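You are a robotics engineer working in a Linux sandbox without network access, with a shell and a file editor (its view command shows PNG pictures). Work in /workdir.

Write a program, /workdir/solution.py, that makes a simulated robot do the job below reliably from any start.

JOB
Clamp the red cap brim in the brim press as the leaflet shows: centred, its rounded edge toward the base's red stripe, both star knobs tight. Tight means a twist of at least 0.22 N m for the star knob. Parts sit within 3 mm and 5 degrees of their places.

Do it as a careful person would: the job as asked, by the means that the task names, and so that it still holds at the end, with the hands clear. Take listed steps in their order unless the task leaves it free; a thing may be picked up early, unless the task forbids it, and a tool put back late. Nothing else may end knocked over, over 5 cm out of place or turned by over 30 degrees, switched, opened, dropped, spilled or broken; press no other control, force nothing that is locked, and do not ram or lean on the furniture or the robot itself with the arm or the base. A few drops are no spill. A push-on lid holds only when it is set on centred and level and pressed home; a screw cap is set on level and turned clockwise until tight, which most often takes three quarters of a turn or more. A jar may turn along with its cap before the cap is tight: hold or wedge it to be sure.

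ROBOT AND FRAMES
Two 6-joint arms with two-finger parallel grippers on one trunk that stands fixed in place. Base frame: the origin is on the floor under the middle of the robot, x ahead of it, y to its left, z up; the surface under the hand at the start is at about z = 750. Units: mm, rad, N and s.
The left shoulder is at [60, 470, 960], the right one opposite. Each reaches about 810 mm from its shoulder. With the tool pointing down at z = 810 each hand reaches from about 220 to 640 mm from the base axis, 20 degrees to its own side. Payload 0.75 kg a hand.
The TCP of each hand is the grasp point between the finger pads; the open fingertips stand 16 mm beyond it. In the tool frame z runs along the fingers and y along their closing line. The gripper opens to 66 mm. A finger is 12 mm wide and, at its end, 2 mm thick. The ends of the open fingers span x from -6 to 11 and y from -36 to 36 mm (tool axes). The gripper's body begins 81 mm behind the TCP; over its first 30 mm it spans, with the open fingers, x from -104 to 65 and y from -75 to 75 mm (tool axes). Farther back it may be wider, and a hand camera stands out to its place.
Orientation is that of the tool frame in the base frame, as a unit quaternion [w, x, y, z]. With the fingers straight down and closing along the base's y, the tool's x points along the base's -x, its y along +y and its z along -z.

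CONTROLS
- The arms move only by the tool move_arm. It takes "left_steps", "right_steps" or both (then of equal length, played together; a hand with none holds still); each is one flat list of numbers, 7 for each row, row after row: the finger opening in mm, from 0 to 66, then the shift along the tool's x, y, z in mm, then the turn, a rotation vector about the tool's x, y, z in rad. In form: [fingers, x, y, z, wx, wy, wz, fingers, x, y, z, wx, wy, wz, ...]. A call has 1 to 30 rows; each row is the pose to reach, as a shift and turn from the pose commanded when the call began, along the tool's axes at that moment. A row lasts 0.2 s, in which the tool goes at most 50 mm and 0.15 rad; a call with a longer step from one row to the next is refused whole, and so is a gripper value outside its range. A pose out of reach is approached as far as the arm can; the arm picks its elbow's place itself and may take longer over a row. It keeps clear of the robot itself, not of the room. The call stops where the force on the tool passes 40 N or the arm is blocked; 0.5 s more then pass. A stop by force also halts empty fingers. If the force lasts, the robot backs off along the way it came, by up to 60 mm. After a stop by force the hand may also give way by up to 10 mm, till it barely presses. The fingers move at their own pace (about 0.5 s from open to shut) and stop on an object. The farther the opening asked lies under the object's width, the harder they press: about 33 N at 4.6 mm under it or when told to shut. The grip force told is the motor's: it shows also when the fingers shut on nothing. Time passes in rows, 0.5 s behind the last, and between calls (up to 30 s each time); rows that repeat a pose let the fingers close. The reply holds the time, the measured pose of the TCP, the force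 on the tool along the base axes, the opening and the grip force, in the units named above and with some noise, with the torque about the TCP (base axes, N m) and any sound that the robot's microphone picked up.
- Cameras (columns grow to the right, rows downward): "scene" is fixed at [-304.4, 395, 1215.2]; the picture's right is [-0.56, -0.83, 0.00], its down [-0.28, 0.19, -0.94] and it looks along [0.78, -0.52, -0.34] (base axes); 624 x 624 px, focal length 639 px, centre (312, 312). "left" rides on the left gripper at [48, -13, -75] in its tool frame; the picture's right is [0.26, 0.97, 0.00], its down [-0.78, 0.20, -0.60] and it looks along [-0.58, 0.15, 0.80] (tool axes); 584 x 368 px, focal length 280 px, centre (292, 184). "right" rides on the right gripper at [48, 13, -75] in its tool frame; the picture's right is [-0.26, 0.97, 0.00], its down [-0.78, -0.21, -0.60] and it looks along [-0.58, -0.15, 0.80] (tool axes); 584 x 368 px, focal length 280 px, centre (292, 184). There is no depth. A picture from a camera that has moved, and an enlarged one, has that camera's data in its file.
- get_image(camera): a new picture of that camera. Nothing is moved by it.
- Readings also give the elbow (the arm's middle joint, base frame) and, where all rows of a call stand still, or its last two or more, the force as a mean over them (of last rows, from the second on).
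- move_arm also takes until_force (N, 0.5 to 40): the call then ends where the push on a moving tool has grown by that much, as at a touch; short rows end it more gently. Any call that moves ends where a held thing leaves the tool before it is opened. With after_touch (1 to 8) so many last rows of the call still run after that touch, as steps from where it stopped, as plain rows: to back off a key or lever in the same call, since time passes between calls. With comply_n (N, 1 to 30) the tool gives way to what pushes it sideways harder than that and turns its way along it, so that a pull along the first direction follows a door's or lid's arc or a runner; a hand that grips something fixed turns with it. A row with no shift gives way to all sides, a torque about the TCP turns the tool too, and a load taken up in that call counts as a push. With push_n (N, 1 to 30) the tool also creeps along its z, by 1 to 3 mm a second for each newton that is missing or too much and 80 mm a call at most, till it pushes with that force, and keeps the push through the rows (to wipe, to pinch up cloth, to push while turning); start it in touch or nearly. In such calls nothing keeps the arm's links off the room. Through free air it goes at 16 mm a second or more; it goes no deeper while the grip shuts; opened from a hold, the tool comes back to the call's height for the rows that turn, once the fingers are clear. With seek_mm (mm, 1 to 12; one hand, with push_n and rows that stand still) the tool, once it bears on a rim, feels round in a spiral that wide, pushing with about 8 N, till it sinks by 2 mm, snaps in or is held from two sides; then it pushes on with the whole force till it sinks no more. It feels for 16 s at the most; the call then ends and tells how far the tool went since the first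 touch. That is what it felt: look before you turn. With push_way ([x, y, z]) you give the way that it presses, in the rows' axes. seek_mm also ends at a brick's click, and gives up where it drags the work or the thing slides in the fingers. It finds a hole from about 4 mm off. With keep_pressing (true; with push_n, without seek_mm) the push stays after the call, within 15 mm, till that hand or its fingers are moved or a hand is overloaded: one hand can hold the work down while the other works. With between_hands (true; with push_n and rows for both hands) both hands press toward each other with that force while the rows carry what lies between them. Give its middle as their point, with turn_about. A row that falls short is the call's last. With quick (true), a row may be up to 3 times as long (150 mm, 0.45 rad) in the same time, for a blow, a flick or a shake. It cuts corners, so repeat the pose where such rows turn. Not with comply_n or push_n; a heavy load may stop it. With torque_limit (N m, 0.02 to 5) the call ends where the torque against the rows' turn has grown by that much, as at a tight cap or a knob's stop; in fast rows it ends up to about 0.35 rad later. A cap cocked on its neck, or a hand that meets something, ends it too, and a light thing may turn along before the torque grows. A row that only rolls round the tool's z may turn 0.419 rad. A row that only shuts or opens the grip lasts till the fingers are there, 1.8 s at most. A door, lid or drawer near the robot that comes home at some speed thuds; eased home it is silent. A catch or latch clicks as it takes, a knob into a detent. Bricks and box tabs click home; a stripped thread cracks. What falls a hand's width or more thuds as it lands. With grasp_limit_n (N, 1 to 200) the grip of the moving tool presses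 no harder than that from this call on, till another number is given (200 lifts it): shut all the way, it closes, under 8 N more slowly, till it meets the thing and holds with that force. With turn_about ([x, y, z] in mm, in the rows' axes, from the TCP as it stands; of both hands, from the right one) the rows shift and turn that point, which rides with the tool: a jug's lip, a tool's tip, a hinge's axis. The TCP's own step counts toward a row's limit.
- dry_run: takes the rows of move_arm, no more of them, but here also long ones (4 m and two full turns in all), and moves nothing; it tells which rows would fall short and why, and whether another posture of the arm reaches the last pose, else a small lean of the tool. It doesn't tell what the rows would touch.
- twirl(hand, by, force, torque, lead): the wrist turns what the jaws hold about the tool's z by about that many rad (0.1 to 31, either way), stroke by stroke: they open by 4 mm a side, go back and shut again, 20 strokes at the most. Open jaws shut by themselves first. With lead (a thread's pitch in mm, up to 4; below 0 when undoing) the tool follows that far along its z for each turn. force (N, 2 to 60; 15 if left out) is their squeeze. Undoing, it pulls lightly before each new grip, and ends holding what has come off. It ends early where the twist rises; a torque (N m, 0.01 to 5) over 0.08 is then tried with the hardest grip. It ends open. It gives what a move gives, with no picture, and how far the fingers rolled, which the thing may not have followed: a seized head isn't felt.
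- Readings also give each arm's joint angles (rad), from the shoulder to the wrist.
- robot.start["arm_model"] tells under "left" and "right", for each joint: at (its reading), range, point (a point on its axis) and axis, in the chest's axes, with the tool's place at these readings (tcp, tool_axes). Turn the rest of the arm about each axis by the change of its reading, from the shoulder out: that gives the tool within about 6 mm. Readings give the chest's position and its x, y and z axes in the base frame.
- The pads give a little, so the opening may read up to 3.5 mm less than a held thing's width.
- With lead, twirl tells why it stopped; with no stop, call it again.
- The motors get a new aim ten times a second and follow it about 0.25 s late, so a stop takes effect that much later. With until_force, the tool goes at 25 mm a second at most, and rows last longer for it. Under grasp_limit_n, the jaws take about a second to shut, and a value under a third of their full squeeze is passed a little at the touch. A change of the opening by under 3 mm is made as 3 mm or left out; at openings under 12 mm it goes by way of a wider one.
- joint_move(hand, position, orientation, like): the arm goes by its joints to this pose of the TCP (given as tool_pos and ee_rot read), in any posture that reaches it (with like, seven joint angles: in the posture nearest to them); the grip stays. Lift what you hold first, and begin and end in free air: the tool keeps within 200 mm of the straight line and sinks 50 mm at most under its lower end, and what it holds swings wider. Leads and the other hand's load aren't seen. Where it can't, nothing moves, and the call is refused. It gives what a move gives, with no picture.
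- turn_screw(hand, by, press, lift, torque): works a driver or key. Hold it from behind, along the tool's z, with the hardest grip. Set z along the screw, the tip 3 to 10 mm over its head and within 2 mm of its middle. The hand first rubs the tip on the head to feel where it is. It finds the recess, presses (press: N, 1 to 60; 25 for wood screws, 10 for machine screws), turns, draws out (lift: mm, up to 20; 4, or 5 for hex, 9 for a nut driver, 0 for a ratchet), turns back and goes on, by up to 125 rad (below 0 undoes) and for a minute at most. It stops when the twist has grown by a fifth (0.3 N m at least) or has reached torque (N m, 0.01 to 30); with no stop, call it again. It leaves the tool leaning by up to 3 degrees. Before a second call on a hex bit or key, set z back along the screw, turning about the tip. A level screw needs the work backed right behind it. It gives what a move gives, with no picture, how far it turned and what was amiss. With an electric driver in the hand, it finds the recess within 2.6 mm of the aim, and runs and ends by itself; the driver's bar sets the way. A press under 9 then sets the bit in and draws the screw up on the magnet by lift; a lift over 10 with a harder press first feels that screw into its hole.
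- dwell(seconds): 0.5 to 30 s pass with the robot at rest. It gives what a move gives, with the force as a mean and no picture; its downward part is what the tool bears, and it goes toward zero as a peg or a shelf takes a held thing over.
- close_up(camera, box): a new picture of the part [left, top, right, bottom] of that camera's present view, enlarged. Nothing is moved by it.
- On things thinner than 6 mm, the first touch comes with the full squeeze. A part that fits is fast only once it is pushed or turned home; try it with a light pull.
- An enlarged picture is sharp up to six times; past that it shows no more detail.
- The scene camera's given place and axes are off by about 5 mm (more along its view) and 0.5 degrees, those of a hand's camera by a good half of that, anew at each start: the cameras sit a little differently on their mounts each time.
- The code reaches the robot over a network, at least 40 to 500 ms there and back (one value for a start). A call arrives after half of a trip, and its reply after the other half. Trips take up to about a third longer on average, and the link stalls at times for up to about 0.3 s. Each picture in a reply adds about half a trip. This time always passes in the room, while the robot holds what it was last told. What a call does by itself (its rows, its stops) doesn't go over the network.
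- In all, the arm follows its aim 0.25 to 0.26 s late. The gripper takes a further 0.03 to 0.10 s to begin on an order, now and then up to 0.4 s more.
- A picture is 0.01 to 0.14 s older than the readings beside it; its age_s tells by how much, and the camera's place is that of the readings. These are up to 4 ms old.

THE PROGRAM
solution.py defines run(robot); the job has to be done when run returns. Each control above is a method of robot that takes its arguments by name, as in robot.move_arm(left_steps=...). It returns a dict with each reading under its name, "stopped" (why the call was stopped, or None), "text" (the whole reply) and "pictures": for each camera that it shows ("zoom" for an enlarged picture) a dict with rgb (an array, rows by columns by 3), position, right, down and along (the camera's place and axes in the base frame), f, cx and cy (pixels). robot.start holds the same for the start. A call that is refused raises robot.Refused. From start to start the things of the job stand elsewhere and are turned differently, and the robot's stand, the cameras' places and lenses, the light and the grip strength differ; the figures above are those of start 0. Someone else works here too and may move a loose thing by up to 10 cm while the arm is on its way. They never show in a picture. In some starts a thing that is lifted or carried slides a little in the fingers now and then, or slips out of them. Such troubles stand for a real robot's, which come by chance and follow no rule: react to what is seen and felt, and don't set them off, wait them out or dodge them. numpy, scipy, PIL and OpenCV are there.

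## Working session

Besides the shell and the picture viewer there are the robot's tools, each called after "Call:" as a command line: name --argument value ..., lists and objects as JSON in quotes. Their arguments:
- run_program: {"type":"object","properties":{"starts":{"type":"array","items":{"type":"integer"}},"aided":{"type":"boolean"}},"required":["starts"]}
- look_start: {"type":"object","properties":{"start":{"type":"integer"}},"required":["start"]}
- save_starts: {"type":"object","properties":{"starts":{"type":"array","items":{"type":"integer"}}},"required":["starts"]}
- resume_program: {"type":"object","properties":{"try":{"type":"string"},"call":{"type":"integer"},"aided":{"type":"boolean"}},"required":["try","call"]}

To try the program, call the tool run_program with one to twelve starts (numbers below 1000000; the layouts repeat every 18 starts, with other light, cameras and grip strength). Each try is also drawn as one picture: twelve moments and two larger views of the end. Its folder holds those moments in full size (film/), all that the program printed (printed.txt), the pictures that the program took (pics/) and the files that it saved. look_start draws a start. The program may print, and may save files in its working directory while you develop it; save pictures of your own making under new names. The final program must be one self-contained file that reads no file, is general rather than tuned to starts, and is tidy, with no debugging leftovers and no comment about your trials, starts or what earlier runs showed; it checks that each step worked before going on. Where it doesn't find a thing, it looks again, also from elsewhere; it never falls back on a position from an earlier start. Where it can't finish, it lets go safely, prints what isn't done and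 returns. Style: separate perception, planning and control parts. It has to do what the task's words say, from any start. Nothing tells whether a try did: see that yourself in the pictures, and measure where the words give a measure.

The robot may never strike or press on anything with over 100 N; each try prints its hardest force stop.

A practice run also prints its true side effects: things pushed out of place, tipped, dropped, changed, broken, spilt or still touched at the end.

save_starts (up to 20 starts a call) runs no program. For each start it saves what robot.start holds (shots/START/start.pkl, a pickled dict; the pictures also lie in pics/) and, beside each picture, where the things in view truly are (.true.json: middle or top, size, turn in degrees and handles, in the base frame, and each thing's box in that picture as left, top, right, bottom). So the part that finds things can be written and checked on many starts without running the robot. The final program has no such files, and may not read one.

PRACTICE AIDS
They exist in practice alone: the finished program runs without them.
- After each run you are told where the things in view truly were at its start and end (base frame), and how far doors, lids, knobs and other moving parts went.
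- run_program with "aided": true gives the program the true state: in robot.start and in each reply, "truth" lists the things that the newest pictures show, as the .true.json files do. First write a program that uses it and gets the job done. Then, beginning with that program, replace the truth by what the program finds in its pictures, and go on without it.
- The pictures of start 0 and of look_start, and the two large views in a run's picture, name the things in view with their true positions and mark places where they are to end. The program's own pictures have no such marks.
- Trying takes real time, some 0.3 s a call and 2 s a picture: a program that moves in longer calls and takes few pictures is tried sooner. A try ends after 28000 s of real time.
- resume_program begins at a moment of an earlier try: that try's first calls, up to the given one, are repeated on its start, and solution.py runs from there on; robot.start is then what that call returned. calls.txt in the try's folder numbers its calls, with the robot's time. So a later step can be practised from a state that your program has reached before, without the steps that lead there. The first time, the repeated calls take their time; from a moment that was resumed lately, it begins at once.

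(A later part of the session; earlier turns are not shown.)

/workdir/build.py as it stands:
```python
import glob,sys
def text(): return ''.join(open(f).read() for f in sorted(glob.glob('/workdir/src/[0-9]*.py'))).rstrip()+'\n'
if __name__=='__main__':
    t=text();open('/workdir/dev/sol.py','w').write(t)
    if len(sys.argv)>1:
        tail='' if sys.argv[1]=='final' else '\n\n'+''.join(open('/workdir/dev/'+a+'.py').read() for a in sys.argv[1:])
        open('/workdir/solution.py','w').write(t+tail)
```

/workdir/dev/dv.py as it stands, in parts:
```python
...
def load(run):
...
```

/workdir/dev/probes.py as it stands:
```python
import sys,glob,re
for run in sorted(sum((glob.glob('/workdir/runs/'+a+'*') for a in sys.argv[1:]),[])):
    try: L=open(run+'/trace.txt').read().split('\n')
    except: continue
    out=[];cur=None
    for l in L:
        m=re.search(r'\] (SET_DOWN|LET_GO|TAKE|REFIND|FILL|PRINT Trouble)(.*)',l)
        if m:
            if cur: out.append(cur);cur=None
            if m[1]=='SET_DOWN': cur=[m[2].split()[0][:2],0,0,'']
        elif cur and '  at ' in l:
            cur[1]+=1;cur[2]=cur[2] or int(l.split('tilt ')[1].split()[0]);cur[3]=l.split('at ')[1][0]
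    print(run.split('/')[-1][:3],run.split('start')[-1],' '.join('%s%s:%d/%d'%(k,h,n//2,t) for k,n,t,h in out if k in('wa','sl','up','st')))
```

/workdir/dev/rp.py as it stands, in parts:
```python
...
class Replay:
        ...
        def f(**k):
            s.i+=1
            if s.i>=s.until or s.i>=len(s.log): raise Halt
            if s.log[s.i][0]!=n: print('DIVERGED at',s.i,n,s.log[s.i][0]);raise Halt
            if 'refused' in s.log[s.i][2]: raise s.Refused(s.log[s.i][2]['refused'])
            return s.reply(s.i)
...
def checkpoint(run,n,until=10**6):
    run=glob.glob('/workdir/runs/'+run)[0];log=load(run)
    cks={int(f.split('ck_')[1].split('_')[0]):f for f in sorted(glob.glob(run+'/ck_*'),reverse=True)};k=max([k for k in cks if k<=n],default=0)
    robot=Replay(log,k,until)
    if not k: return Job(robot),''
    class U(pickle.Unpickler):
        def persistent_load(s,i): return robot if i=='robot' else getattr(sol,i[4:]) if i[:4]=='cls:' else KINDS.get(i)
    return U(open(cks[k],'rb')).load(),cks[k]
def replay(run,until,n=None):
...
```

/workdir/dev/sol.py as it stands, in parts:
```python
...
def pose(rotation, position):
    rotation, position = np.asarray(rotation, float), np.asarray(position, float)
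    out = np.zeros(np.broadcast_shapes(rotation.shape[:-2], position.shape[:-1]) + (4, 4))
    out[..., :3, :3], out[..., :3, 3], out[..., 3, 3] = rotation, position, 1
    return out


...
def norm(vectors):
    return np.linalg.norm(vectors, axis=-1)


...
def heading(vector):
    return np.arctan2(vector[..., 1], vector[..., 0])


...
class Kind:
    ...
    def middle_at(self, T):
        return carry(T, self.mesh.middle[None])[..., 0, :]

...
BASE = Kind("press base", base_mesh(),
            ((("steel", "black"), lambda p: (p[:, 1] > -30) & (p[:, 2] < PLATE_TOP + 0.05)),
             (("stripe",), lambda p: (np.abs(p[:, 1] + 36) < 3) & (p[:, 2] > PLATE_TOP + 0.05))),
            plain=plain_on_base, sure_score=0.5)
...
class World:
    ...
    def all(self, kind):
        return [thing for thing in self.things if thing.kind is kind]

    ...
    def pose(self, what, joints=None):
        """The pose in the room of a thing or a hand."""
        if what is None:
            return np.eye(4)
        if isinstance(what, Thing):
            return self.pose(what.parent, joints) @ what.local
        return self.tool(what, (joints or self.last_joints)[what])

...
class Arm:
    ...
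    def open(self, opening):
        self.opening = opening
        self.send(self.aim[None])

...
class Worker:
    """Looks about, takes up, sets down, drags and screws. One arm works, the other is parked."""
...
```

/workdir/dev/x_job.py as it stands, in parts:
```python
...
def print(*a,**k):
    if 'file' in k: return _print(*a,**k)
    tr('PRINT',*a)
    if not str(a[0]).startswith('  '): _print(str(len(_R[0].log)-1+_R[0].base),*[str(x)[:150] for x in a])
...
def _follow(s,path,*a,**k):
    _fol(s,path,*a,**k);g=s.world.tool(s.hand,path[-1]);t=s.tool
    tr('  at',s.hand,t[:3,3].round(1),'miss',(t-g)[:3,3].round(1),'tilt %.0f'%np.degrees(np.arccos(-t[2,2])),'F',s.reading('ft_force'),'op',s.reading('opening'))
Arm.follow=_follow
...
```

```bash
cd /workdir && sed -n 1,215p src/40_eyes.py
```

```text
# ======================================================================================
# Perception: looking, tracking and finding
# ======================================================================================

WORK_AREA = ((STAND_FRONT, -520), (770, 560))
TABLE_GRID = Grid((0, -700), (1000, 760), 2)


def area_round(point, radius):
    return np.clip([point[:2] - radius, point[:2] + radius], *WORK_AREA)


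class Eyes:
    """Takes pictures and keeps the world's estimate in step with them."""

    def __init__(self, link, world):
        self.link, self.world = link, world
        self.tables, self.fingers = {}, []
        self.known = np.zeros(TABLE_GRID.shape, bool)
        self.edge = STAND_FRONT   # where the table begins

    def look(self, camera):
        return self.view_of(camera, self.link.call("get_image", camera=camera)["pictures"][camera], self.link.reply)

    def view_of(self, camera, picture, reply):
        arms = self.world.arms
        joints = {hand: arms[hand].read(reply) for hand in HANDS}
        if camera in HANDS:
            exact = arms[camera].solve(camera_pose(picture) @ inv(self.world.mounts[camera]))
            if np.abs(exact - joints[camera]).max() < 0.02:
                joints[camera] = exact
        view = View(camera, picture, joints, {hand: reply[hand + "_opening"] for hand in HANDS})
        self.prepare(view)
        return view

    def prepare(self, view):
        """Mask the camera's own fingers and set its white balance."""
        view.table = self.tables.get(view.camera, view.table)
        if view.camera in HANDS:
            back = inv(self.world.mount(view.camera))
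            view.mask([(hull, back @ shift(y=side * view.openings[view.camera] / 2))
                       for side, hull in FINGER_HULLS.items()])

    def sight(self, view, without=None):
        """What may hide a thing in this view: the other things, the other grippers and the robot's stand."""
        world = self.world
        camera = world.camera(view)
        solids = [(thing.kind.mesh, world.pose(thing, view.joints))
                  for thing in world.things if thing is not without] + [(STAND, shift())]
        for hand in sorted(set(HANDS) - {view.camera}):
            tool = world.pose(hand, view.joints)
            solids += [(GRIPPER_BODY, tool)] + [(hull, tool @ shift(y=side * view.openings[hand] / 2))
                                                for side, hull in FINGER_HULLS.items()]
        return Sight(view, camera, [(mesh, inv(camera) @ T) for mesh, T in solids])

    # ---- things whose place is about known

    def measure(self, view, thing, doubt=0.0):
        """Fit a thing where it is expected; doubt widens the search by so many times the slack."""
        world = self.world
        T, slope = world.relative(view, thing)
        if not view.may_show(thing.kind.mesh, T):
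            return Fit(T)
        solids = self.sight(view, thing).solids if thing.slot else []
        spread = 1.5 * slope @ world.cov @ slope.T + doubt ** 2 * world.slack_in(slope) + world.SIGHTING_ERROR
        sights = [Sight(view, np.eye(4), solids)]
        found = fit(thing.kind, sights, T, spread)
        if found.match < 0.85 and thing.slot and thing.parent in HANDS:   # bright and dark faces mislead the search
            found = max(found, fit(thing.kind, sights, T, spread, by_colour=False), key=lambda other: other.merit)
        return replace(found, enough=found.enough * thing.plainness)

    def remeasure(self, view, thing, moved, found, spread, enough):
        """A fit that allows for `moved` lying off by this covariance, if it matches well enough."""
        before = self.world.cov.copy()
        self.world.loosen(moved, spread)
        wider = self.measure(view, thing)
        if wider.points >= 20 and wider.match > enough:
            return wider
        self.world.cov = before
        return found

    def refit(self, view, thing, moved, found, limit):
        """A better fit than one under the limit, if `moved` was pushed; a long thing may also be off lengthwise."""
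        if found.match < limit:
            found = self.remeasure(view, thing, moved, found, pushed(moved), max(found.match + 0.15, 0.7))
        if found.match < 0.92 and found.points >= 40 and thing.kind in RIGID:
            lengthwise = np.diag(np.square([5.0, 0, 0, 0, 0, 0]))
            found = self.remeasure(view, thing, moved, found, lengthwise, max(found.match + 0.07, 0.8))
        return found

    def track_press(self, view, base, doubted, limit):
        """The press moves as one, so it is placed by the long part of it that fits best. Gives that part's fit."""
        fits = {part: self.measure(view, part) for part in self.world.things
                if part is base or (part.parent is base and part.kind in RIGID and part not in doubted)}
        for part in sorted(fits, key=lambda part: -fits[part].match * min(fits[part].points, 80)):
            if fits[part].points >= 20 and (found := self.refit(view, part, base, fits[part], limit)).good:
                self.world.absorb(view, part, found)
                return {part: found}
        return {}

    def digest(self, view, focus=None, without=None):
        """Update all that a picture shows, the press first. Gives the fit of each thing in view."""
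        base, press = next(iter(self.world.all(BASE)), None), {}
        if base is not None and base is not without:
            press = self.track_press(view, base, (focus, without), 0.8 if base is focus else 0.6)
        seen = dict(press)
        for thing in sorted(self.world.things, key=lambda thing: -thing.kind.mesh.radius):
            if thing in seen or (without and without in (thing, thing.parent)):
                continue
            found = self.measure(view, thing)
            if found.points < 20 or (thing is base and press and not found.good):
                continue
            if thing is not base and (thing is focus or thing.kind is BRIM or thing.parent is not base):
                loose = thing.parent not in HANDS and found.points >= 40
                found = self.refit(view, thing, thing, found, 0.8 if thing is focus else 0.5 * loose)
            seen[thing] = found
            if found.good:
                self.world.absorb(view, thing, found)
        return seen

    def finger_sightings(self, view):
        """The fingertips tell how the camera sits on its hand."""
        view.mask(())
        fingers = [Thing(kind, view.camera, shift(y=side * view.openings[view.camera] / 2))
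                   for side, kind in FINGERS.items()]
        return [(view, finger, self.measure(view, finger)) for finger in fingers]

    # ---- things whose place is not known

    def floors_under(self, points):
        """The heights of the table, the boards and the base's plate under these points."""
        heights = np.full(len(points), TABLE)
        for thing in self.world.things:
            if thing.kind in (BRIM_BOARD, CLAMP_BOARD, BASE):
                local = carry(inv(self.world.pose(thing)), points)
                over = (np.abs(local) < thing.kind.mesh.vertices.max(0))[:, :2].all(1)
                heights[over] = TABLE + (PLATE_TOP if thing.kind is BASE else BOARD_TOP)
        return np.unique(heights)

    def best_sights(self, sights, kind, T, count):
        """The sights that show most of a thing at pose T."""
        def shown(sight):
            points = carry(inv(sight.camera) @ T, kind.surface[0][::10])
            free = sight.view.is_free(sight.view.project(points)) & (points[:, 2] > 20)
            free[free] = ~hidden(points[free], sight.solids)
            return free.mean() ** 2 * sight.view.f / norm(points.mean(0))

        merits = np.array([shown(sight) for sight in sights])
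        return [sights[i] for i in np.argsort(-merits)[:count] if merits[i] > 0.1 * merits.max()]

    def coverage(self, views, points):
        """How many good pictures there are of each point."""
        return sum((view.shows(carry(inv(self.world.camera(view)), points), 250) for view in views),
                   np.zeros(len(points)))

    def open_table(self, points):
        """Which points lie over the table and clear of the leaflet, whose drawings look like the things."""
        clear = points[..., 0] > self.edge
        for leaflet in self.world.all(LEAFLET):
            local = carry(inv(self.world.pose(leaflet)), points)
            clear &= (np.abs(local[..., 0]) > 215) | (local[..., 1] < -102)
        return clear

    def restings(self, kind, roll, yaw, x, y):
        """The poses of a thing that lies like this, on each floor or holder that is there."""
        for floor in self.floors_under(carry(kind.resting(roll, yaw, x, y, TABLE), kind.surface[0])):
            for lift in kind.lifts if floor == TABLE + BOARD_TOP else (0,):
                yield kind.resting(roll, yaw, x, y, floor + lift)

    def hunches(self, kind, sights, area, count, without):
        """Resting poses where the colours suggest a thing of this kind, or where a holder would offer it."""
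        grid = Grid(area[0] - 32, area[1] + 32, 4 if kind.small else 6)
        cells = np.dstack([grid.point(*np.indices(grid.shape)), np.full(grid.shape, TABLE)])
        volume, allowed = ColourVolume(sights, grid), self.open_table(cells).astype(float)
        for thing in self.world.things:
            if kind.small and thing is not without and set(thing.kind.colours) & set(kind.colours):
                allowed[grid.index(carry(self.world.pose(thing), thing.kind.cloud))] *= 0.6
        proposals = volume.proposals(kind, 4 + count * (len(kind.rests) + 2), allowed)
        for merit, *place in proposals:
            if merit > 0.4 * proposals[min(count, len(proposals)) - 1][0]:
                yield from self.restings(kind, *place)
        for mould in self.world.all(UPPER) if kind.small else ():
            top = self.world.pose(mould) @ shift(z=BAR_TOP)
            over = (np.abs(carry(inv(top), cells)[..., :2]) < (130, 20)).all(-1)
            for _, *place in volume.proposals(kind, 6, over, top[2, 3]) if over.any() else ():
                yield kind.resting(*place, top[2, 3])
        for board in self.world.all(CLAMP_BOARD) if kind is WASHER else ():
            for (*_, x, y), way in itertools.product(board.kind.holders, (1, -1)):
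                yield self.world.pose(board) @ shift(way * x, way * y, BOARD_TOP + kind.lifts[-1])

    def variants(self, kind, T):
        """The other ways in which a thing could lie at or close by the place of pose T."""
        x, y, z = kind.middle_at(T)
        yield from T @ shift(np.array([-12, 12]))
        for roll, period in kind.rests:
            for yaw in heading(T[:3, 0]) + np.arange(0, max(period - 0.01, 0.01), WHOLE / 12 if kind.small else HALF):
                if z < TABLE + 60:
                    yield from self.restings(kind, roll, yaw, x, y)
                else:
                    yield kind.resting(roll, yaw, x, y, carry(T, kind.mesh.vertices)[:, 2].min())

    def scored(self, kind, sights, guesses):
        """The fitted poses, each after its score for edges and colours; a glimpse of a few points counts less."""
        for T in guesses:
            chosen = self.best_sights(sights, kind, T, 4)
            tilt = 0.13 if kind.leans else 0.03
            found = fit(kind, chosen, T, spread_of(kind, T, 4, 3, tilt, 0.08 + 2 / kind.mesh.radius))
            if found.points >= 20 and self.open_table(kind.middle_at(found.pose)[None])[0]:
                weight = np.sqrt(min(found.points / 80, 1))
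                yield weight * found.match * (0.3 + 0.7 * colour_match(kind, chosen, found.pose)), found.pose

    def distinct(self, kind, scored, without=None):
        """The scored poses, best first, that lie clear of one another and of known things."""
        rivals = [thing for thing in self.world.things if thing is not without
```

```bash
cd /workdir && python - <<'E'
import cv2,numpy as np
d='runs/032_start244/pics/'
ims=[]
for n in ['311_left','318_left','378_left','412_left','420_left','422_left']:
    im=cv2.imread(d+n+'.png').astype('f');im=(255*(im/np.quantile(im,.99)).clip(0,1)**.8).astype('uint8');cv2.putText(im,n,(4,14),0,.5,(0,255,255));ims.append(im)
cv2.imwrite('v/a.png',np.vstack([np.hstack(ims[i:i+2]) for i in (0,2,4)]))
E
cat runs/032_start244/pics/318_left.json; echo; cat runs/032_start244/pics/378_left.json; echo; sed -n 368,380p runs/032_start244/calls.txt | tr '\n' '|'; sed -n 1,131p src/20_shapes.py | grep -nE "^[A-Z_, ]+ =|FINGER" 
```

```text
{"position": [439.5, 153.1, 918.0], "right": [-0.1531, 0.9797, -0.1295], "down": [0.4127, 0.1825, 0.8924], "along": [0.8979, 0.0832, -0.4322], "f": 279.6, "cx": 292.0, "cy": 184.0, "age_s": 0.03}
{"position": [437.8, 130.0, 908.0], "right": [-0.384, 0.9078, -0.1684], "down": [0.2446, 0.2758, 0.9295], "along": [0.8904, 0.3158, -0.328], "f": 279.6, "cx": 292.0, "cy": 184.0, "age_s": 0.024}
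368 826.2 s get_image|369 829.4 s move_arm|370 831.3 s move_arm|371 832.8 s move_arm|372 834.1 s move_arm|373 836.2 s move_arm|374 837.5 s joint_move|375 840.6 s move_arm|376 840.9 s get_image|377 845.0 s move_arm|378 845.4 s get_image|379 849.5 s move_arm|380 849.9 s get_image|77:PLATE_TOP, STUD_X, STUD_TOP = 14.0, 112.0, 93.0
78:BAR_BOTTOM, BAR_TOP = 29.0, 43.0
79:SLEEVE_LENGTH, WASHER_THICKNESS, KNOB_HEIGHT = 54.0, 3.0, 26.0
80:BOARD_TOP, PITCH = 8.0, 1.25
129:FINGER_TIP = [(16, -1.8, 8.2, -0.1, 1.5), (-36, -20, 18.4, 4.9, 25)]
130:FINGER_ROOT = [(-36.1, -21, 19, 5, 27), (-42, -27, 23.5, 5.5, 27), (-52, -32, 26, 6.5, 27), (-82, -32, 26, 9, 27)]
```

View /workdir/v/a.png

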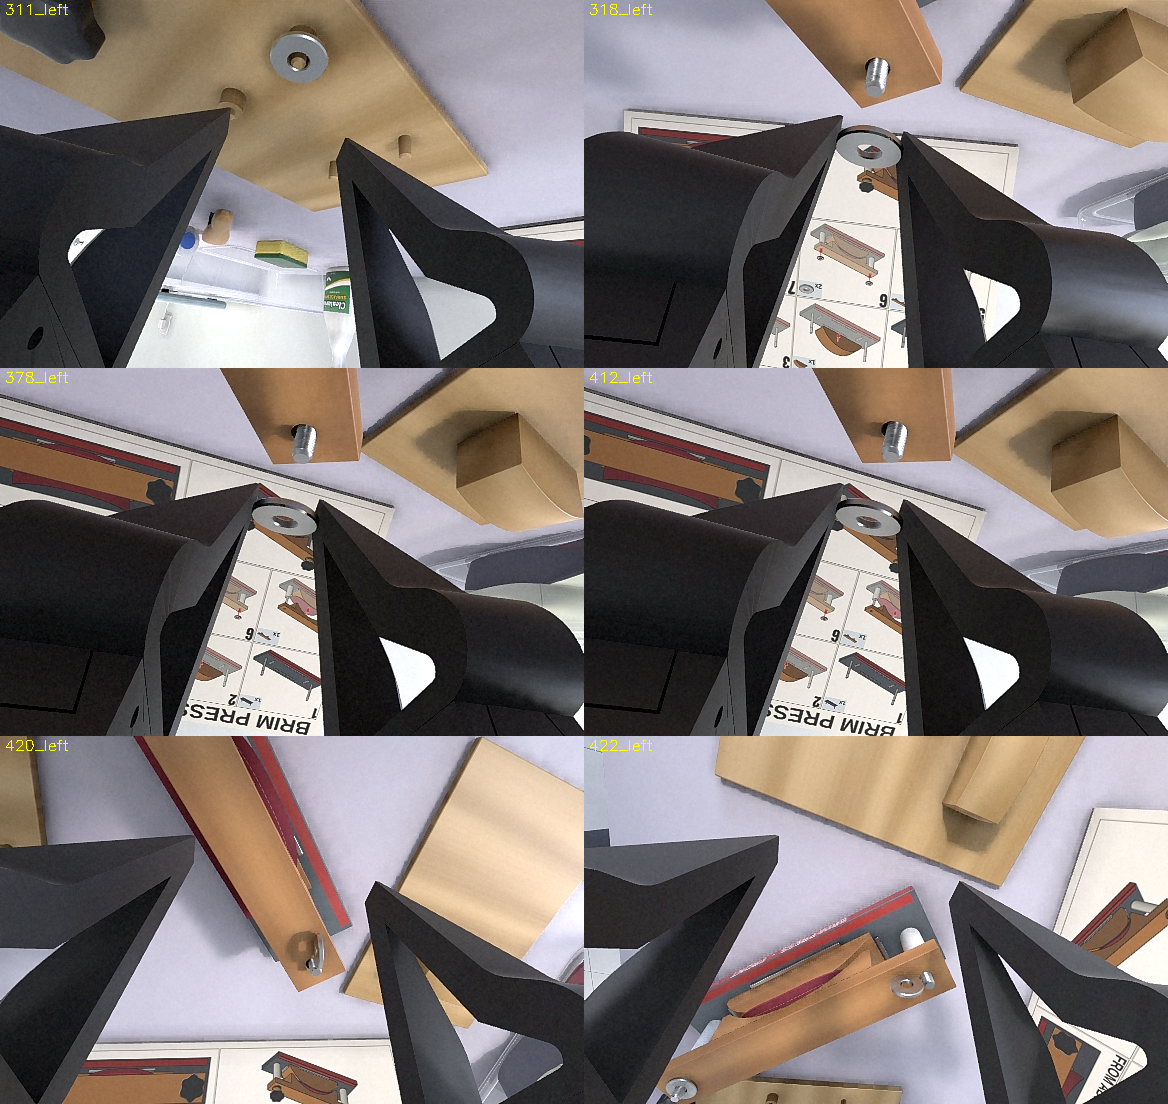

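```bash
cd /workdir && python build.py log x_job && python - <<'E'
import pickle,glob
l=pickle.load(open(glob.glob('runs/029*')[0]+'/log.pkl','rb'))
t=[e[2]['truth'] for e in l if 'truth' in e[2]]
print(len(t),len(l));print(str(t[40])[:900])
E
nproc; free -g | head -2
```

```text
436 436
[{'name': 'press base', 'centre': [360.0, 31.0, 796.0], 'size': [270.0, 85.0, 93.0], 'yaw': -65.0, 'tilt': 0, 'foot_top_z': [750.0, 843.0]}, {'name': 'lower mould', 'centre': [360.0, 32.0, 789.0], 'size': [159.0, 46.0, 50.0], 'yaw': 115.0, 'tilt': 0, 'foot_top_z': [764.0, 814.0]}, {'name': 'cap brim', 'centre': [542.0, 322.0, 788.0], 'size': [152.0, 68.0, 38.0], 'yaw': -92.0, 'tilt': 0, 'foot_top_z': [768.0, 807.0]}, {'name': 'upper mould', 'centre': [463.0, -250.0, 780.0], 'size': [260.0, 40.0, 43.0], 'yaw': 1.0, 'tilt': 0, 'foot_top_z': [758.0, 801.0]}, {'name': 'stop sleeve', 'centre': [479.0, -163.0, 785.0], 'size': [20.0, 19.0, 54.0], 'yaw': -13.0, 'tilt': 0, 'foot_top_z': [758.0, 812.0]}, {'name': 'washer', 'centre': [440.0, -131.0, 769.0], 'size': [24.0, 23.0, 3.0], 'yaw': -88.0, 'tilt': 0, 'foot_top_z': [768.0, 771.0]}, {'name': 'stop sleeve', 'centre': [564.0, -193.0, 785.0], 's
2
               total        used        free      shared  buff/cache   available
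Mem:               3           0           3           0           0           3
```

Call:
run_program --starts '[244,260,226,242]' --aided true

```text
start 244: the program ran to its end; ended at 1421 s after 580 calls; force stops 0; side effects: none; picture: runs/033_start244/film.png
truly, at the start (base frame, mm): press base middle [447.0, 76.0, 796.0], turned 152.0 degrees; lower mould middle [384.0, 285.0, 783.0], turned 45.0 degrees; cap brim middle [530.0, 312.0, 788.0], turned -96.0 degrees; upper mould middle [446.0, -223.0, 780.0], turned 4.0 degrees; stop sleeve middle [379.0, -107.0, 785.0], turned -73.0 degrees; washer middle [419.0, -104.0, 769.0], turned -86.0 degrees; stop sleeve middle [615.0, -96.0, 760.0], turned 94.0 degrees; washer middle [422.0, -159.0, 769.0], turned -86.0 degrees; star knob middle [316.0, -107.0, 771.0], turned 16.0 degrees; star knob middle [342.0, -164.0, 771.0], turned -86.0 degrees; clamp board middle [443.0, -163.0, 761.0], turned -86.0 degrees; brim board middle [470.0, 319.0, 777.0], turned -96.0 degrees; cap brush middle [559.0, -378.0, 766.0], turned -62.0 degrees
truly, at the end (base frame, mm): press base middle [401.0, 73.0, 796.0], turned -133.0 degrees; lower mould middle [401.0, 74.0, 789.0], turned 47.0 degrees; cap brim middle [405.0, 70.0, 798.0], turned -133.0 degrees; upper mould middle [402.0, 74.0, 810.0], turned 46.0 degrees; stop sleeve middle [324.0, -8.0, 791.0], turned 152.0 degrees; washer middle [479.0, 154.0, 833.0], turned -38.0 degrees; stop sleeve middle [478.0, 155.0, 791.0], turned 36.0 degrees; washer middle [324.0, -8.0, 833.0], turned -21.0 degrees; star knob middle [478.0, 155.0, 847.0], turned -9.0 degrees; star knob middle [324.0, -8.0, 847.0], turned -95.0 degrees; brim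 board middle [470.0, 319.0, 777.0], turned -96.0 degrees; box lid middle [613.0, 558.0, 850.0], turned -88.0 degrees; cap brush middle [559.0, -378.0, 766.0], turned -62.0 degrees; baseball cap middle [644.0, 555.0, 824.0], its own corners [[515.0, 634.0, 788.0], [515.0, 491.0, 777.0], [723.0, 480.0, 810.0], [720.0, 616.0, 832.0]], 71% lying open; lint roller roll middle [572.0, -557.0, 776.0], turned to 0.0 degrees (shut 0.0, open 360.0); baseball cap middle [622.0, 564.0, 799.0], its own corners [[473.0, 630.0, 765.0], [483.0, 480.0, 763.0], [693.0, 488.0, 765.0], [750.0, 657.0, 812.0]], 68% lying open
truly, parts that move: lint roller roll turns from 0 (shut) to 360 (open) degrees: 0 at the start, 0 to 0 on the way, 0 at the end
130 Trouble: the left arm was stopped: stopped in row 6 (left hand): the held thing left the tool; the commanded pose is now the measured one.
162 Trouble: the left arm was stopped: stopped in row 6 (left hand): the held thing left the tool; the commanded pose is now the measured one.
165 Trouble: the brim is not where it should be.
580 undone []

start 260: the program ran to its end; ended at 1003 s after 490 calls; force stops 0; side effects: none; picture: runs/033_start260/film.png
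truly, at the start (base frame, mm): press base middle [494.0, -26.0, 796.0], turned -165.0 degrees; lower mould middle [340.0, 217.0, 783.0], turned -44.0 degrees; cap brim middle [520.0, 207.0, 788.0], turned -88.0 degrees; upper mould middle [471.0, -334.0, 780.0], turned -4.0 degrees; stop sleeve middle [596.0, -155.0, 760.0], turned 178.0 degrees; washer middle [459.0, -213.0, 769.0], turned -94.0 degrees; stop sleeve middle [307.0, -199.0, 777.0], turned 10.0 degrees; washer middle [455.0, -268.0, 769.0], turned -94.0 degrees; star knob middle [379.0, -208.0, 771.0], turned -94.0 degrees; star knob middle [676.0, -285.0, 763.0], turned 14.0 degrees; clamp board middle [475.0, -274.0, 761.0], turned -94.0 degrees; brim board middle [460.0, 206.0, 777.0], turned -88.0 degrees; cap brush middle [559.0, -478.0, 766.0], turned -62.0 degrees
truly, at the end (base frame, mm): press base middle [387.0, -68.0, 796.0], turned 146.0 degrees; lower mould middle [386.0, -68.0, 789.0], turned 146.0 degrees; cap brim middle [383.0, -73.0, 798.0], turned 146.0 degrees; upper mould middle [387.0, -69.0, 810.0], turned -35.0 degrees; stop sleeve middle [479.0, -132.0, 791.0], turned -10.0 degrees; washer middle [294.0, -5.0, 833.0], turned -55.0 degrees; stop sleeve middle [295.0, -4.0, 791.0], turned 50.0 degrees; washer middle [478.0, -132.0, 833.0], turned -50.0 degrees; star knob middle [479.0, -131.0, 847.0], turned -89.0 degrees; star knob middle [294.0, -4.0, 847.0], turned 119.0 degrees; box lid middle [613.0, 458.0, 850.0], turned -88.0 degrees; baseball cap middle [644.0, 455.0, 824.0], its own corners [[515.0, 534.0, 788.0], [515.0, 391.0, 777.0], [723.0, 380.0, 810.0], [720.0, 516.0, 832.0]], 71% lying open; baseball cap middle [622.0, 464.0, 799.0], its own corners [[473.0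, 530.0, 765.0], [483.0, 380.0, 763.0], [693.0, 388.0, 765.0], [750.0, 557.0, 812.0]], 68% lying open; clamp board middle [475.0, -274.0, 761.0], turned -94.0 degrees; baseball cap middle [619.0, 464.0, 796.0], its own corners [[483.0, 536.0, 756.0], [489.0, 382.0, 756.0], [697.0, 403.0, 764.0], [698.0, 539.0, 766.0]], 70% lying open; cap brush middle [559.0, -478.0, 766.0], turned -62.0 degrees
truly, parts that move: lint roller roll turns from 0 (shut) to 360 (open) degrees: 0 at the start, 0 to 0 on the way, 0 at the end; spray bottle trigger turns from 0 (shut) to 20 (open) degrees: -0 at the start, -0 to -0 on the way, -0 at the end
259 Trouble: the fingers came to rest 5 mm from their place at the star knob.
490 undone []

start 226: the program ran to its end; ended at 1323 s after 602 calls; force stops 0; side effects: none; picture: runs/033_start226/film.png
truly, at the start (base frame, mm): press base middle [447.0, 76.0, 796.0], turned 152.0 degrees; lower mould middle [384.0, 285.0, 783.0], turned 45.0 degrees; cap brim middle [530.0, 312.0, 788.0], turned -96.0 degrees; upper mould middle [446.0, -223.0, 780.0], turned 4.0 degrees; stop sleeve middle [379.0, -107.0, 785.0], turned -73.0 degrees; washer middle [419.0, -104.0, 769.0], turned -86.0 degrees; stop sleeve middle [615.0, -96.0, 760.0], turned 94.0 degrees; washer middle [422.0, -159.0, 769.0], turned -86.0 degrees; star knob middle [316.0, -107.0, 771.0], turned 16.0 degrees; star knob middle [342.0, -164.0, 771.0], turned -86.0 degrees; clamp board middle [443.0, -163.0, 761.0], turned -86.0 degrees; brim board middle [470.0, 319.0, 777.0], turned -96.0 degrees
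truly, at the end (base frame, mm): press base middle [390.0, 72.0, 796.0], turned -140.0 degrees; lower mould middle [390.0, 72.0, 789.0], turned 40.0 degrees; cap brim middle [392.0, 68.0, 798.0], turned -140.0 degrees; upper mould middle [389.0, 73.0, 810.0], turned 40.0 degrees; stop sleeve middle [304.0, 1.0, 791.0], turned -18.0 degrees; washer middle [304.0, 1.0, 833.0], turned -65.0 degrees; stop sleeve middle [475.0, 144.0, 791.0], turned 52.0 degrees; washer middle [476.0, 144.0, 833.0], turned 39.0 degrees; star knob middle [476.0, 144.0, 847.0], turned -15.0 degrees; star knob middle [304.0, 1.0, 847.0], turned -87.0 degrees; brim board middle [470.0, 319.0, 777.0], turned -96.0 degrees; box lid middle [613.0, 558.0, 850.0], turned -88.0 degrees; cap brush middle [559.0, -378.0, 766.0], turned -62.0 degrees; baseball cap middle [644.0, 554.0, 824.0], its own corners [[515.0, 634.0, 788.0], [515.0, 491.0, 777.0], [723.0, 480.0, 810.0], [720.0, 616.0, 832.0]], 71% lying open; lint roller roll middle [572.0, -557.0, 776.0], turned to 0.0 degrees (shut 0.0, open 360.0); baseball cap middle [622.0, 564.0, 799.0], its own corners [[473.0, 630.0, 765.0], [483.0, 480.0, 763.0], [693.0, 488.0, 765.0], [750.0, 657.0, 812.0]], 68% lying open
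truly, parts that move: lint roller roll turns from 0 (shut) to 360 (open) degrees: 0 at the start, 0 to 0 on the way, 0 at the end
287 Trouble: the washer is not where it should be.
315 Trouble: the fingers came to rest 5 mm from their place at the washer.
327 Trouble: the fingers closed to 0 mm at the washer.
340 Trouble: the fingers came to rest 6 mm from their place at the washer.
602 undone []

start 242: the program ran to its end; ended at 1039 s after 507 calls; force stops 0; side effects: none; picture: runs/033_start242/film.png
truly, at the start (base frame, mm): press base middle [494.0, -26.0, 796.0], turned -165.0 degrees; lower mould middle [340.0, 217.0, 783.0], turned -44.0 degrees; cap brim middle [520.0, 207.0, 788.0], turned -88.0 degrees; upper mould middle [471.0, -334.0, 780.0], turned -4.0 degrees; stop sleeve middle [596.0, -155.0, 760.0], turned 178.0 degrees; washer middle [459.0, -213.0, 769.0], turned -94.0 degrees; stop sleeve middle [307.0, -199.0, 777.0], turned 10.0 degrees; washer middle [455.0, -268.0, 769.0], turned -94.0 degrees; star knob middle [379.0, -208.0, 771.0], turned -94.0 degrees; star knob middle [676.0, -285.0, 763.0], turned 14.0 degrees; clamp board middle [475.0, -274.0, 761.0], turned -94.0 degrees; brim board middle [460.0, 206.0, 777.0], turned -88.0 degrees; cap brush middle [559.0, -478.0, 766.0], turned -62.0 degrees
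truly, at the end (base frame, mm): press base middle [403.0, -55.0, 796.0], turned 144.0 degrees; lower mould middle [403.0, -55.0, 789.0], turned -36.0 degrees; cap brim middle [398.0, -59.0, 798.0], turned 144.0 degrees; upper mould middle [404.0, -55.0, 810.0], turned -36.0 degrees; stop sleeve middle [493.0, -121.0, 791.0], turned -13.0 degrees; stop sleeve middle [313.0, 11.0, 791.0], turned 19.0 degrees; washer middle [312.0, 10.0, 833.0], turned -48.0 degrees; star knob middle [312.0, 11.0, 847.0], turned -63.0 degrees; star knob middle [494.0, -120.0, 847.0], turned -17.0 degrees; box lid middle [613.0, 458.0, 850.0], turned -88.0 degrees; baseball cap middle [644.0, 455.0, 824.0], its own corners [[515.0, 534.0, 788.0], [515.0, 391.0, 777.0], [723.0, 380.0, 810.0], [720.0, 516.0, 832.0]], 71% lying open; baseball cap middle [622.0, 464.0, 799.0], its own corners [[473.0, 530.0, 765.0], [483.0, 380.0, 763.0], [693.0, 388.0, 765.0], [750.0, 557.0, 812.0]], 68% lying open; clamp board middle [475.0, -274.0, 761.0], turned -94.0 degrees; cap brush middle [559.0, -478.0, 766.0], turned -62.0 degrees; storage box middle [613.0, 458.0, 800.0], turned -88.0 degrees
truly, parts that move: lint roller roll turns from 0 (shut) to 360 (open) degrees: 0 at the start, 0 to 0 on the way, 0 at the end; spray bottle trigger turns from 0 (shut) to 20 (open) degrees: -0 at the start, -0 to -0 on the way, -0 at the end
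329 Trouble: the star knob is not where it should be.
353 Trouble: the star knob is not where it should be.
507 undone []
```

```bash
cd /workdir; python dev/probes.py 033; for s in 244 226 260 242; do echo == $s; grep -nE "(SET_DOWN|TAKE|LET_GO|REFIND) washer|Trouble" runs/033_start$s/trace.txt | cut -d: -f2- | cut -c1-70 | tr '\n' '|'; echo; done
```

```text
033 226 slr:1/1 slr:1/45 sll:1/7 upr:3/22 war:1/0 war:1/41 wal:1/8 str:1/1 stl:1/23 stl:3/1
033 242 slr:1/1 slr:1/45 upr:2/1 war:1/1 war:1/1 str:1/2 str:1/45 str:1/11 str:1/23 str:1/1
033 244 slr:1/1 slr:1/45 sll:1/7 upr:1/23 war:1/1 wal:2/29 str:1/2 stl:1/30 stl:1/1
033 260 slr:1/1 slr:1/45 upr:1/1 war:1/2 war:1/1 str:1/45 str:1/18 str:1/35 str:1/0 str:1/2
== 244
[130 348s] PRINT Trouble: the left arm was stopped: stopped in row 6 (|[162 416s] PRINT Trouble: the left arm was stopped: stopped in row 6 (|[165 423s] PRINT Trouble: the brim is not where it should be.|[313 792s] TAKE washer right |[322 814s] SET_DOWN washer washer|[326 824s] LET_GO washer washer|[329 830s] TAKE washer left |[338 851s] SET_DOWN washer washer|[345 865s] LET_GO washer washer|
== 226
[267 609s] TAKE washer right |[276 630s] SET_DOWN washer washer|[280 637s] LET_GO washer washer|[283 641s] TAKE washer right |[287 650s] PRINT Trouble: the washer is not where it should be.|[288 653s] REFIND washer |[295 666s] TAKE washer right |[303 688s] SET_DOWN washer washer|[306 700s] LET_GO washer washer|[309 703s] TAKE washer left |[315 719s] PRINT Trouble: the fingers came to rest 5 mm from their pla|[321 726s] TAKE washer left |[327 737s] PRINT Trouble: the fingers closed to 0 mm at the washer.|[335 748s] TAKE washer left |[340 757s] PRINT Trouble: the fingers came to rest 6 mm from their pla|[346 765s] TAKE washer left |[354 780s] SET_DOWN washer washer|[358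 787s] LET_GO washer washer|
== 260
[196 424s] TAKE washer right |[204 437s] SET_DOWN washer washer|[208 445s] LET_GO washer washer|[211 448s] TAKE washer right |[219 461s] SET_DOWN washer washer|[223 468s] LET_GO washer washer|[259 540s] PRINT Trouble: the fingers came to rest 5 mm from their pla|
== 242
[202 428s] TAKE washer right |[210 441s] SET_DOWN washer washer|[214 448s] LET_GO washer washer|[217 452s] TAKE washer right |[225 464s] SET_DOWN washer washer|[229 474s] LET_GO washer washer|[329 680s] PRINT Trouble: the star knob is not where it should be.|[353 727s] PRINT Trouble: the star knob is not where it should be.|
```

```bash
cd /workdir && awk -F'[][ ]' '$2>=329 && $2<=347' runs/033_start244/trace.txt | cut -c1-170; cat > dev/wa.py <<'E'
import sys
from rp import *
run,a,b=sys.argv[1],int(sys.argv[2]),int(sys.argv[3])
log=load(glob.glob('/workdir/runs/'+run)[0])
_ch=Worker.check_hold
def ch(s,thing):
    out=_ch(s,thing);i=s.link.robot.i;w=s.world
    if i>=a:
        T=w.pose(thing);B=w.pose(w.all(BASE)[0]);m=thing.kind.middle_at(T)
        tt=[t for t in log[i][2].get('truth',[]) if thing.kind.name in t['name']];tt=min(tt,key=lambda t:norm(np.array(t['centre'])-m),default=None)
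        tb=[t for t in log[i][2].get('truth',[]) if t['name']=='press base']
        print(i,'est',m.round(1),'tilt %.0f'%np.degrees(np.arccos(abs(T[2,2]))),'true',tt and (tt['centre'],tt['tilt']),'base',BASE.middle_at(B).round(1),round(np.degrees(heading(B[:3,0])),1),tb and (tb[0]['centre'],tb[0]['yaw']),'loc',thing.kind.middle_at(thing.local).round(1),thing.local[:3,2].round(2),{k.kind.name[:5]:(f.points,round(f.match,2)) for k,f in out.items()})
    return out
Worker.check_hold=ch
replay(run,b,a)
E
cd dev && python wa.py 033_start244 329 347
```

```text
[329 830s] see right 329 pres75 uppe90 uppe91 leaf100 B81 B76 pres73 brim81 wash86 wash93
[329 830s] PRINT    miss washer [ 1.2 -0.1  0.6] [-0.2 -2.   0.1]
[329 830s] FILL washer
[329 830s] PRINT    miss washer [226.5 139.3 -63.9] [-0.5 -0.7  0.6]
[329 830s] TAKE washer left 
[330 836s]   at right [ 299.4 -439.6 1110.5] miss [-0.6  0.6  0.4] tilt 0 F [5.1, 1.1, 3.1] op 39.6
[331 840s]   at left [383.3 -68.6 858.7] miss [-1.4  0.2 -0.9] tilt 29 F [-4.4, 10.1, 0.9] op 42.0
[332 840s] see left 332 leaf100 B97 star92 wash73 wash73
[333 844s]   at left [401.3 -85.9 815.4] miss [-0.2  0.5 -1.2] tilt 29 F [-7.2, 12.1, 1.2] op 42.0
[334 844s] see left 334 B70 star95 wash71 wash70
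[335 847s]   at left [ 414.  -100.1  780. ] miss [-1.2  0.5 -1.4] tilt 29 F [-8.6, 12.4, 2.4] op 42.0
[337 851s]   at left [414.3 -99.4 826.8] miss [-0.2  0.8 -3.1] tilt 29 F [-0.6, -0.1, -5.2] op 22.3
[338 851s] see left 338 B97 star96 wash100
[338 851s] SET_DOWN washer washer
[339 856s]   at left [478.2 155.1 878.1] miss [ 0.7 -0.  -2. ] tilt 29 F [1.4, -2.3, 2.9] op 22.1
[340 856s] see left 340 uppe94 leaf98 B81 wash95
[341 859s]   at left [478.4 154.2 856.6] miss [ 0.6 -0.7  6. ] tilt 30 F [-2.8, 2.0, 11.8] op 22.1
[342 861s]   at left [477.  155.2 880.2] miss [-1.4  1.  -2.4] tilt 30 F [0.4, 0.0, -4.4] op 22.1
[343 861s] see left 343 uppe92 leaf94 B82 wash92
[344 865s]   at left [476.7 154.1 850.8] miss [ 0.2 -0.8  0.1] tilt 32 F [0.8, -0.1, 2.8] op 22.1
[345 865s] see left 345 uppe98 leaf100 B60 slee96 wash98
[345 865s] LET_GO washer washer
[347 870s]   at left [476.5 153.8 893.5] miss [-0.8  0.9 -2.5] tilt 32 F [0.2, 0.0, -5.1] op 40.1
338 est [ 417.3 -102.7  816.3] tilt 1 true ([418.0, -103.0, 817.0], 1) base [401.9  76.5 796.5] -135.6 ([403.0, 75.0, 796.0], -136.0) loc [ 1.2 -0.1 11.4] [-0.49 -0.   -0.87] {'clamp': (np.int64(208), np.float64(0.97)), 'star ': (np.int64(26), np.float64(0.96)), 'washe': (np.int64(81), np.float64(1.0))}
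340 est [482.4 155.  864.8] tilt 1 true ([483.0, 154.0, 864.0], 1) base [402.   76.5 796.5] -135.6 ([403.0, 75.0, 796.0], -136.0) loc [ 2.7 -0.1 13.5] [-0.5  -0.01 -0.87] {'upper': (np.int64(69), np.float64(0.94)), 'leafl': (np.int64(62), np.float64(0.98)), 'brim ': (np.int64(222), np.float64(0.82)), 'washe': (np.int64(83), np.float64(0.95))}
343 est [481.6 155.  866.7] tilt 2 true ([482.0, 154.0, 867.0], 2) base [402.2  76.5 796.5] -135.7 ([403.0, 75.0, 796.0], -136.0) loc [ 2.5 -0.1 13.7] [-0.53 -0.01 -0.85] {'upper': (np.int64(69), np.float64(0.93)), 'leafl': (np.int64(73), np.float64(0.95)), 'brim ': (np.int64(223), np.float64(0.83)), 'washe': (np.int64(78), np.float64(0.92))}
345 est [481.4 153.7 837.8] tilt 1 true ([483.0, 152.0, 837.0], 0) base [402.7  76.6 796.5] -135.8 ([403.0, 75.0, 796.0], -136.0) loc [ 2.5 -0.1 13.7] [-0.53 -0.01 -0.85] {'upper': (np.int64(53), np.float64(0.98)), 'leafl': (np.int64(30), np.float64(1.0)), 'brim ': (np.int64(211), np.float64(0.6)), 'sleev': (np.int64(31), np.float64(0.97)), 'washe': (np.int64(65), np.float64(0.98))}
```

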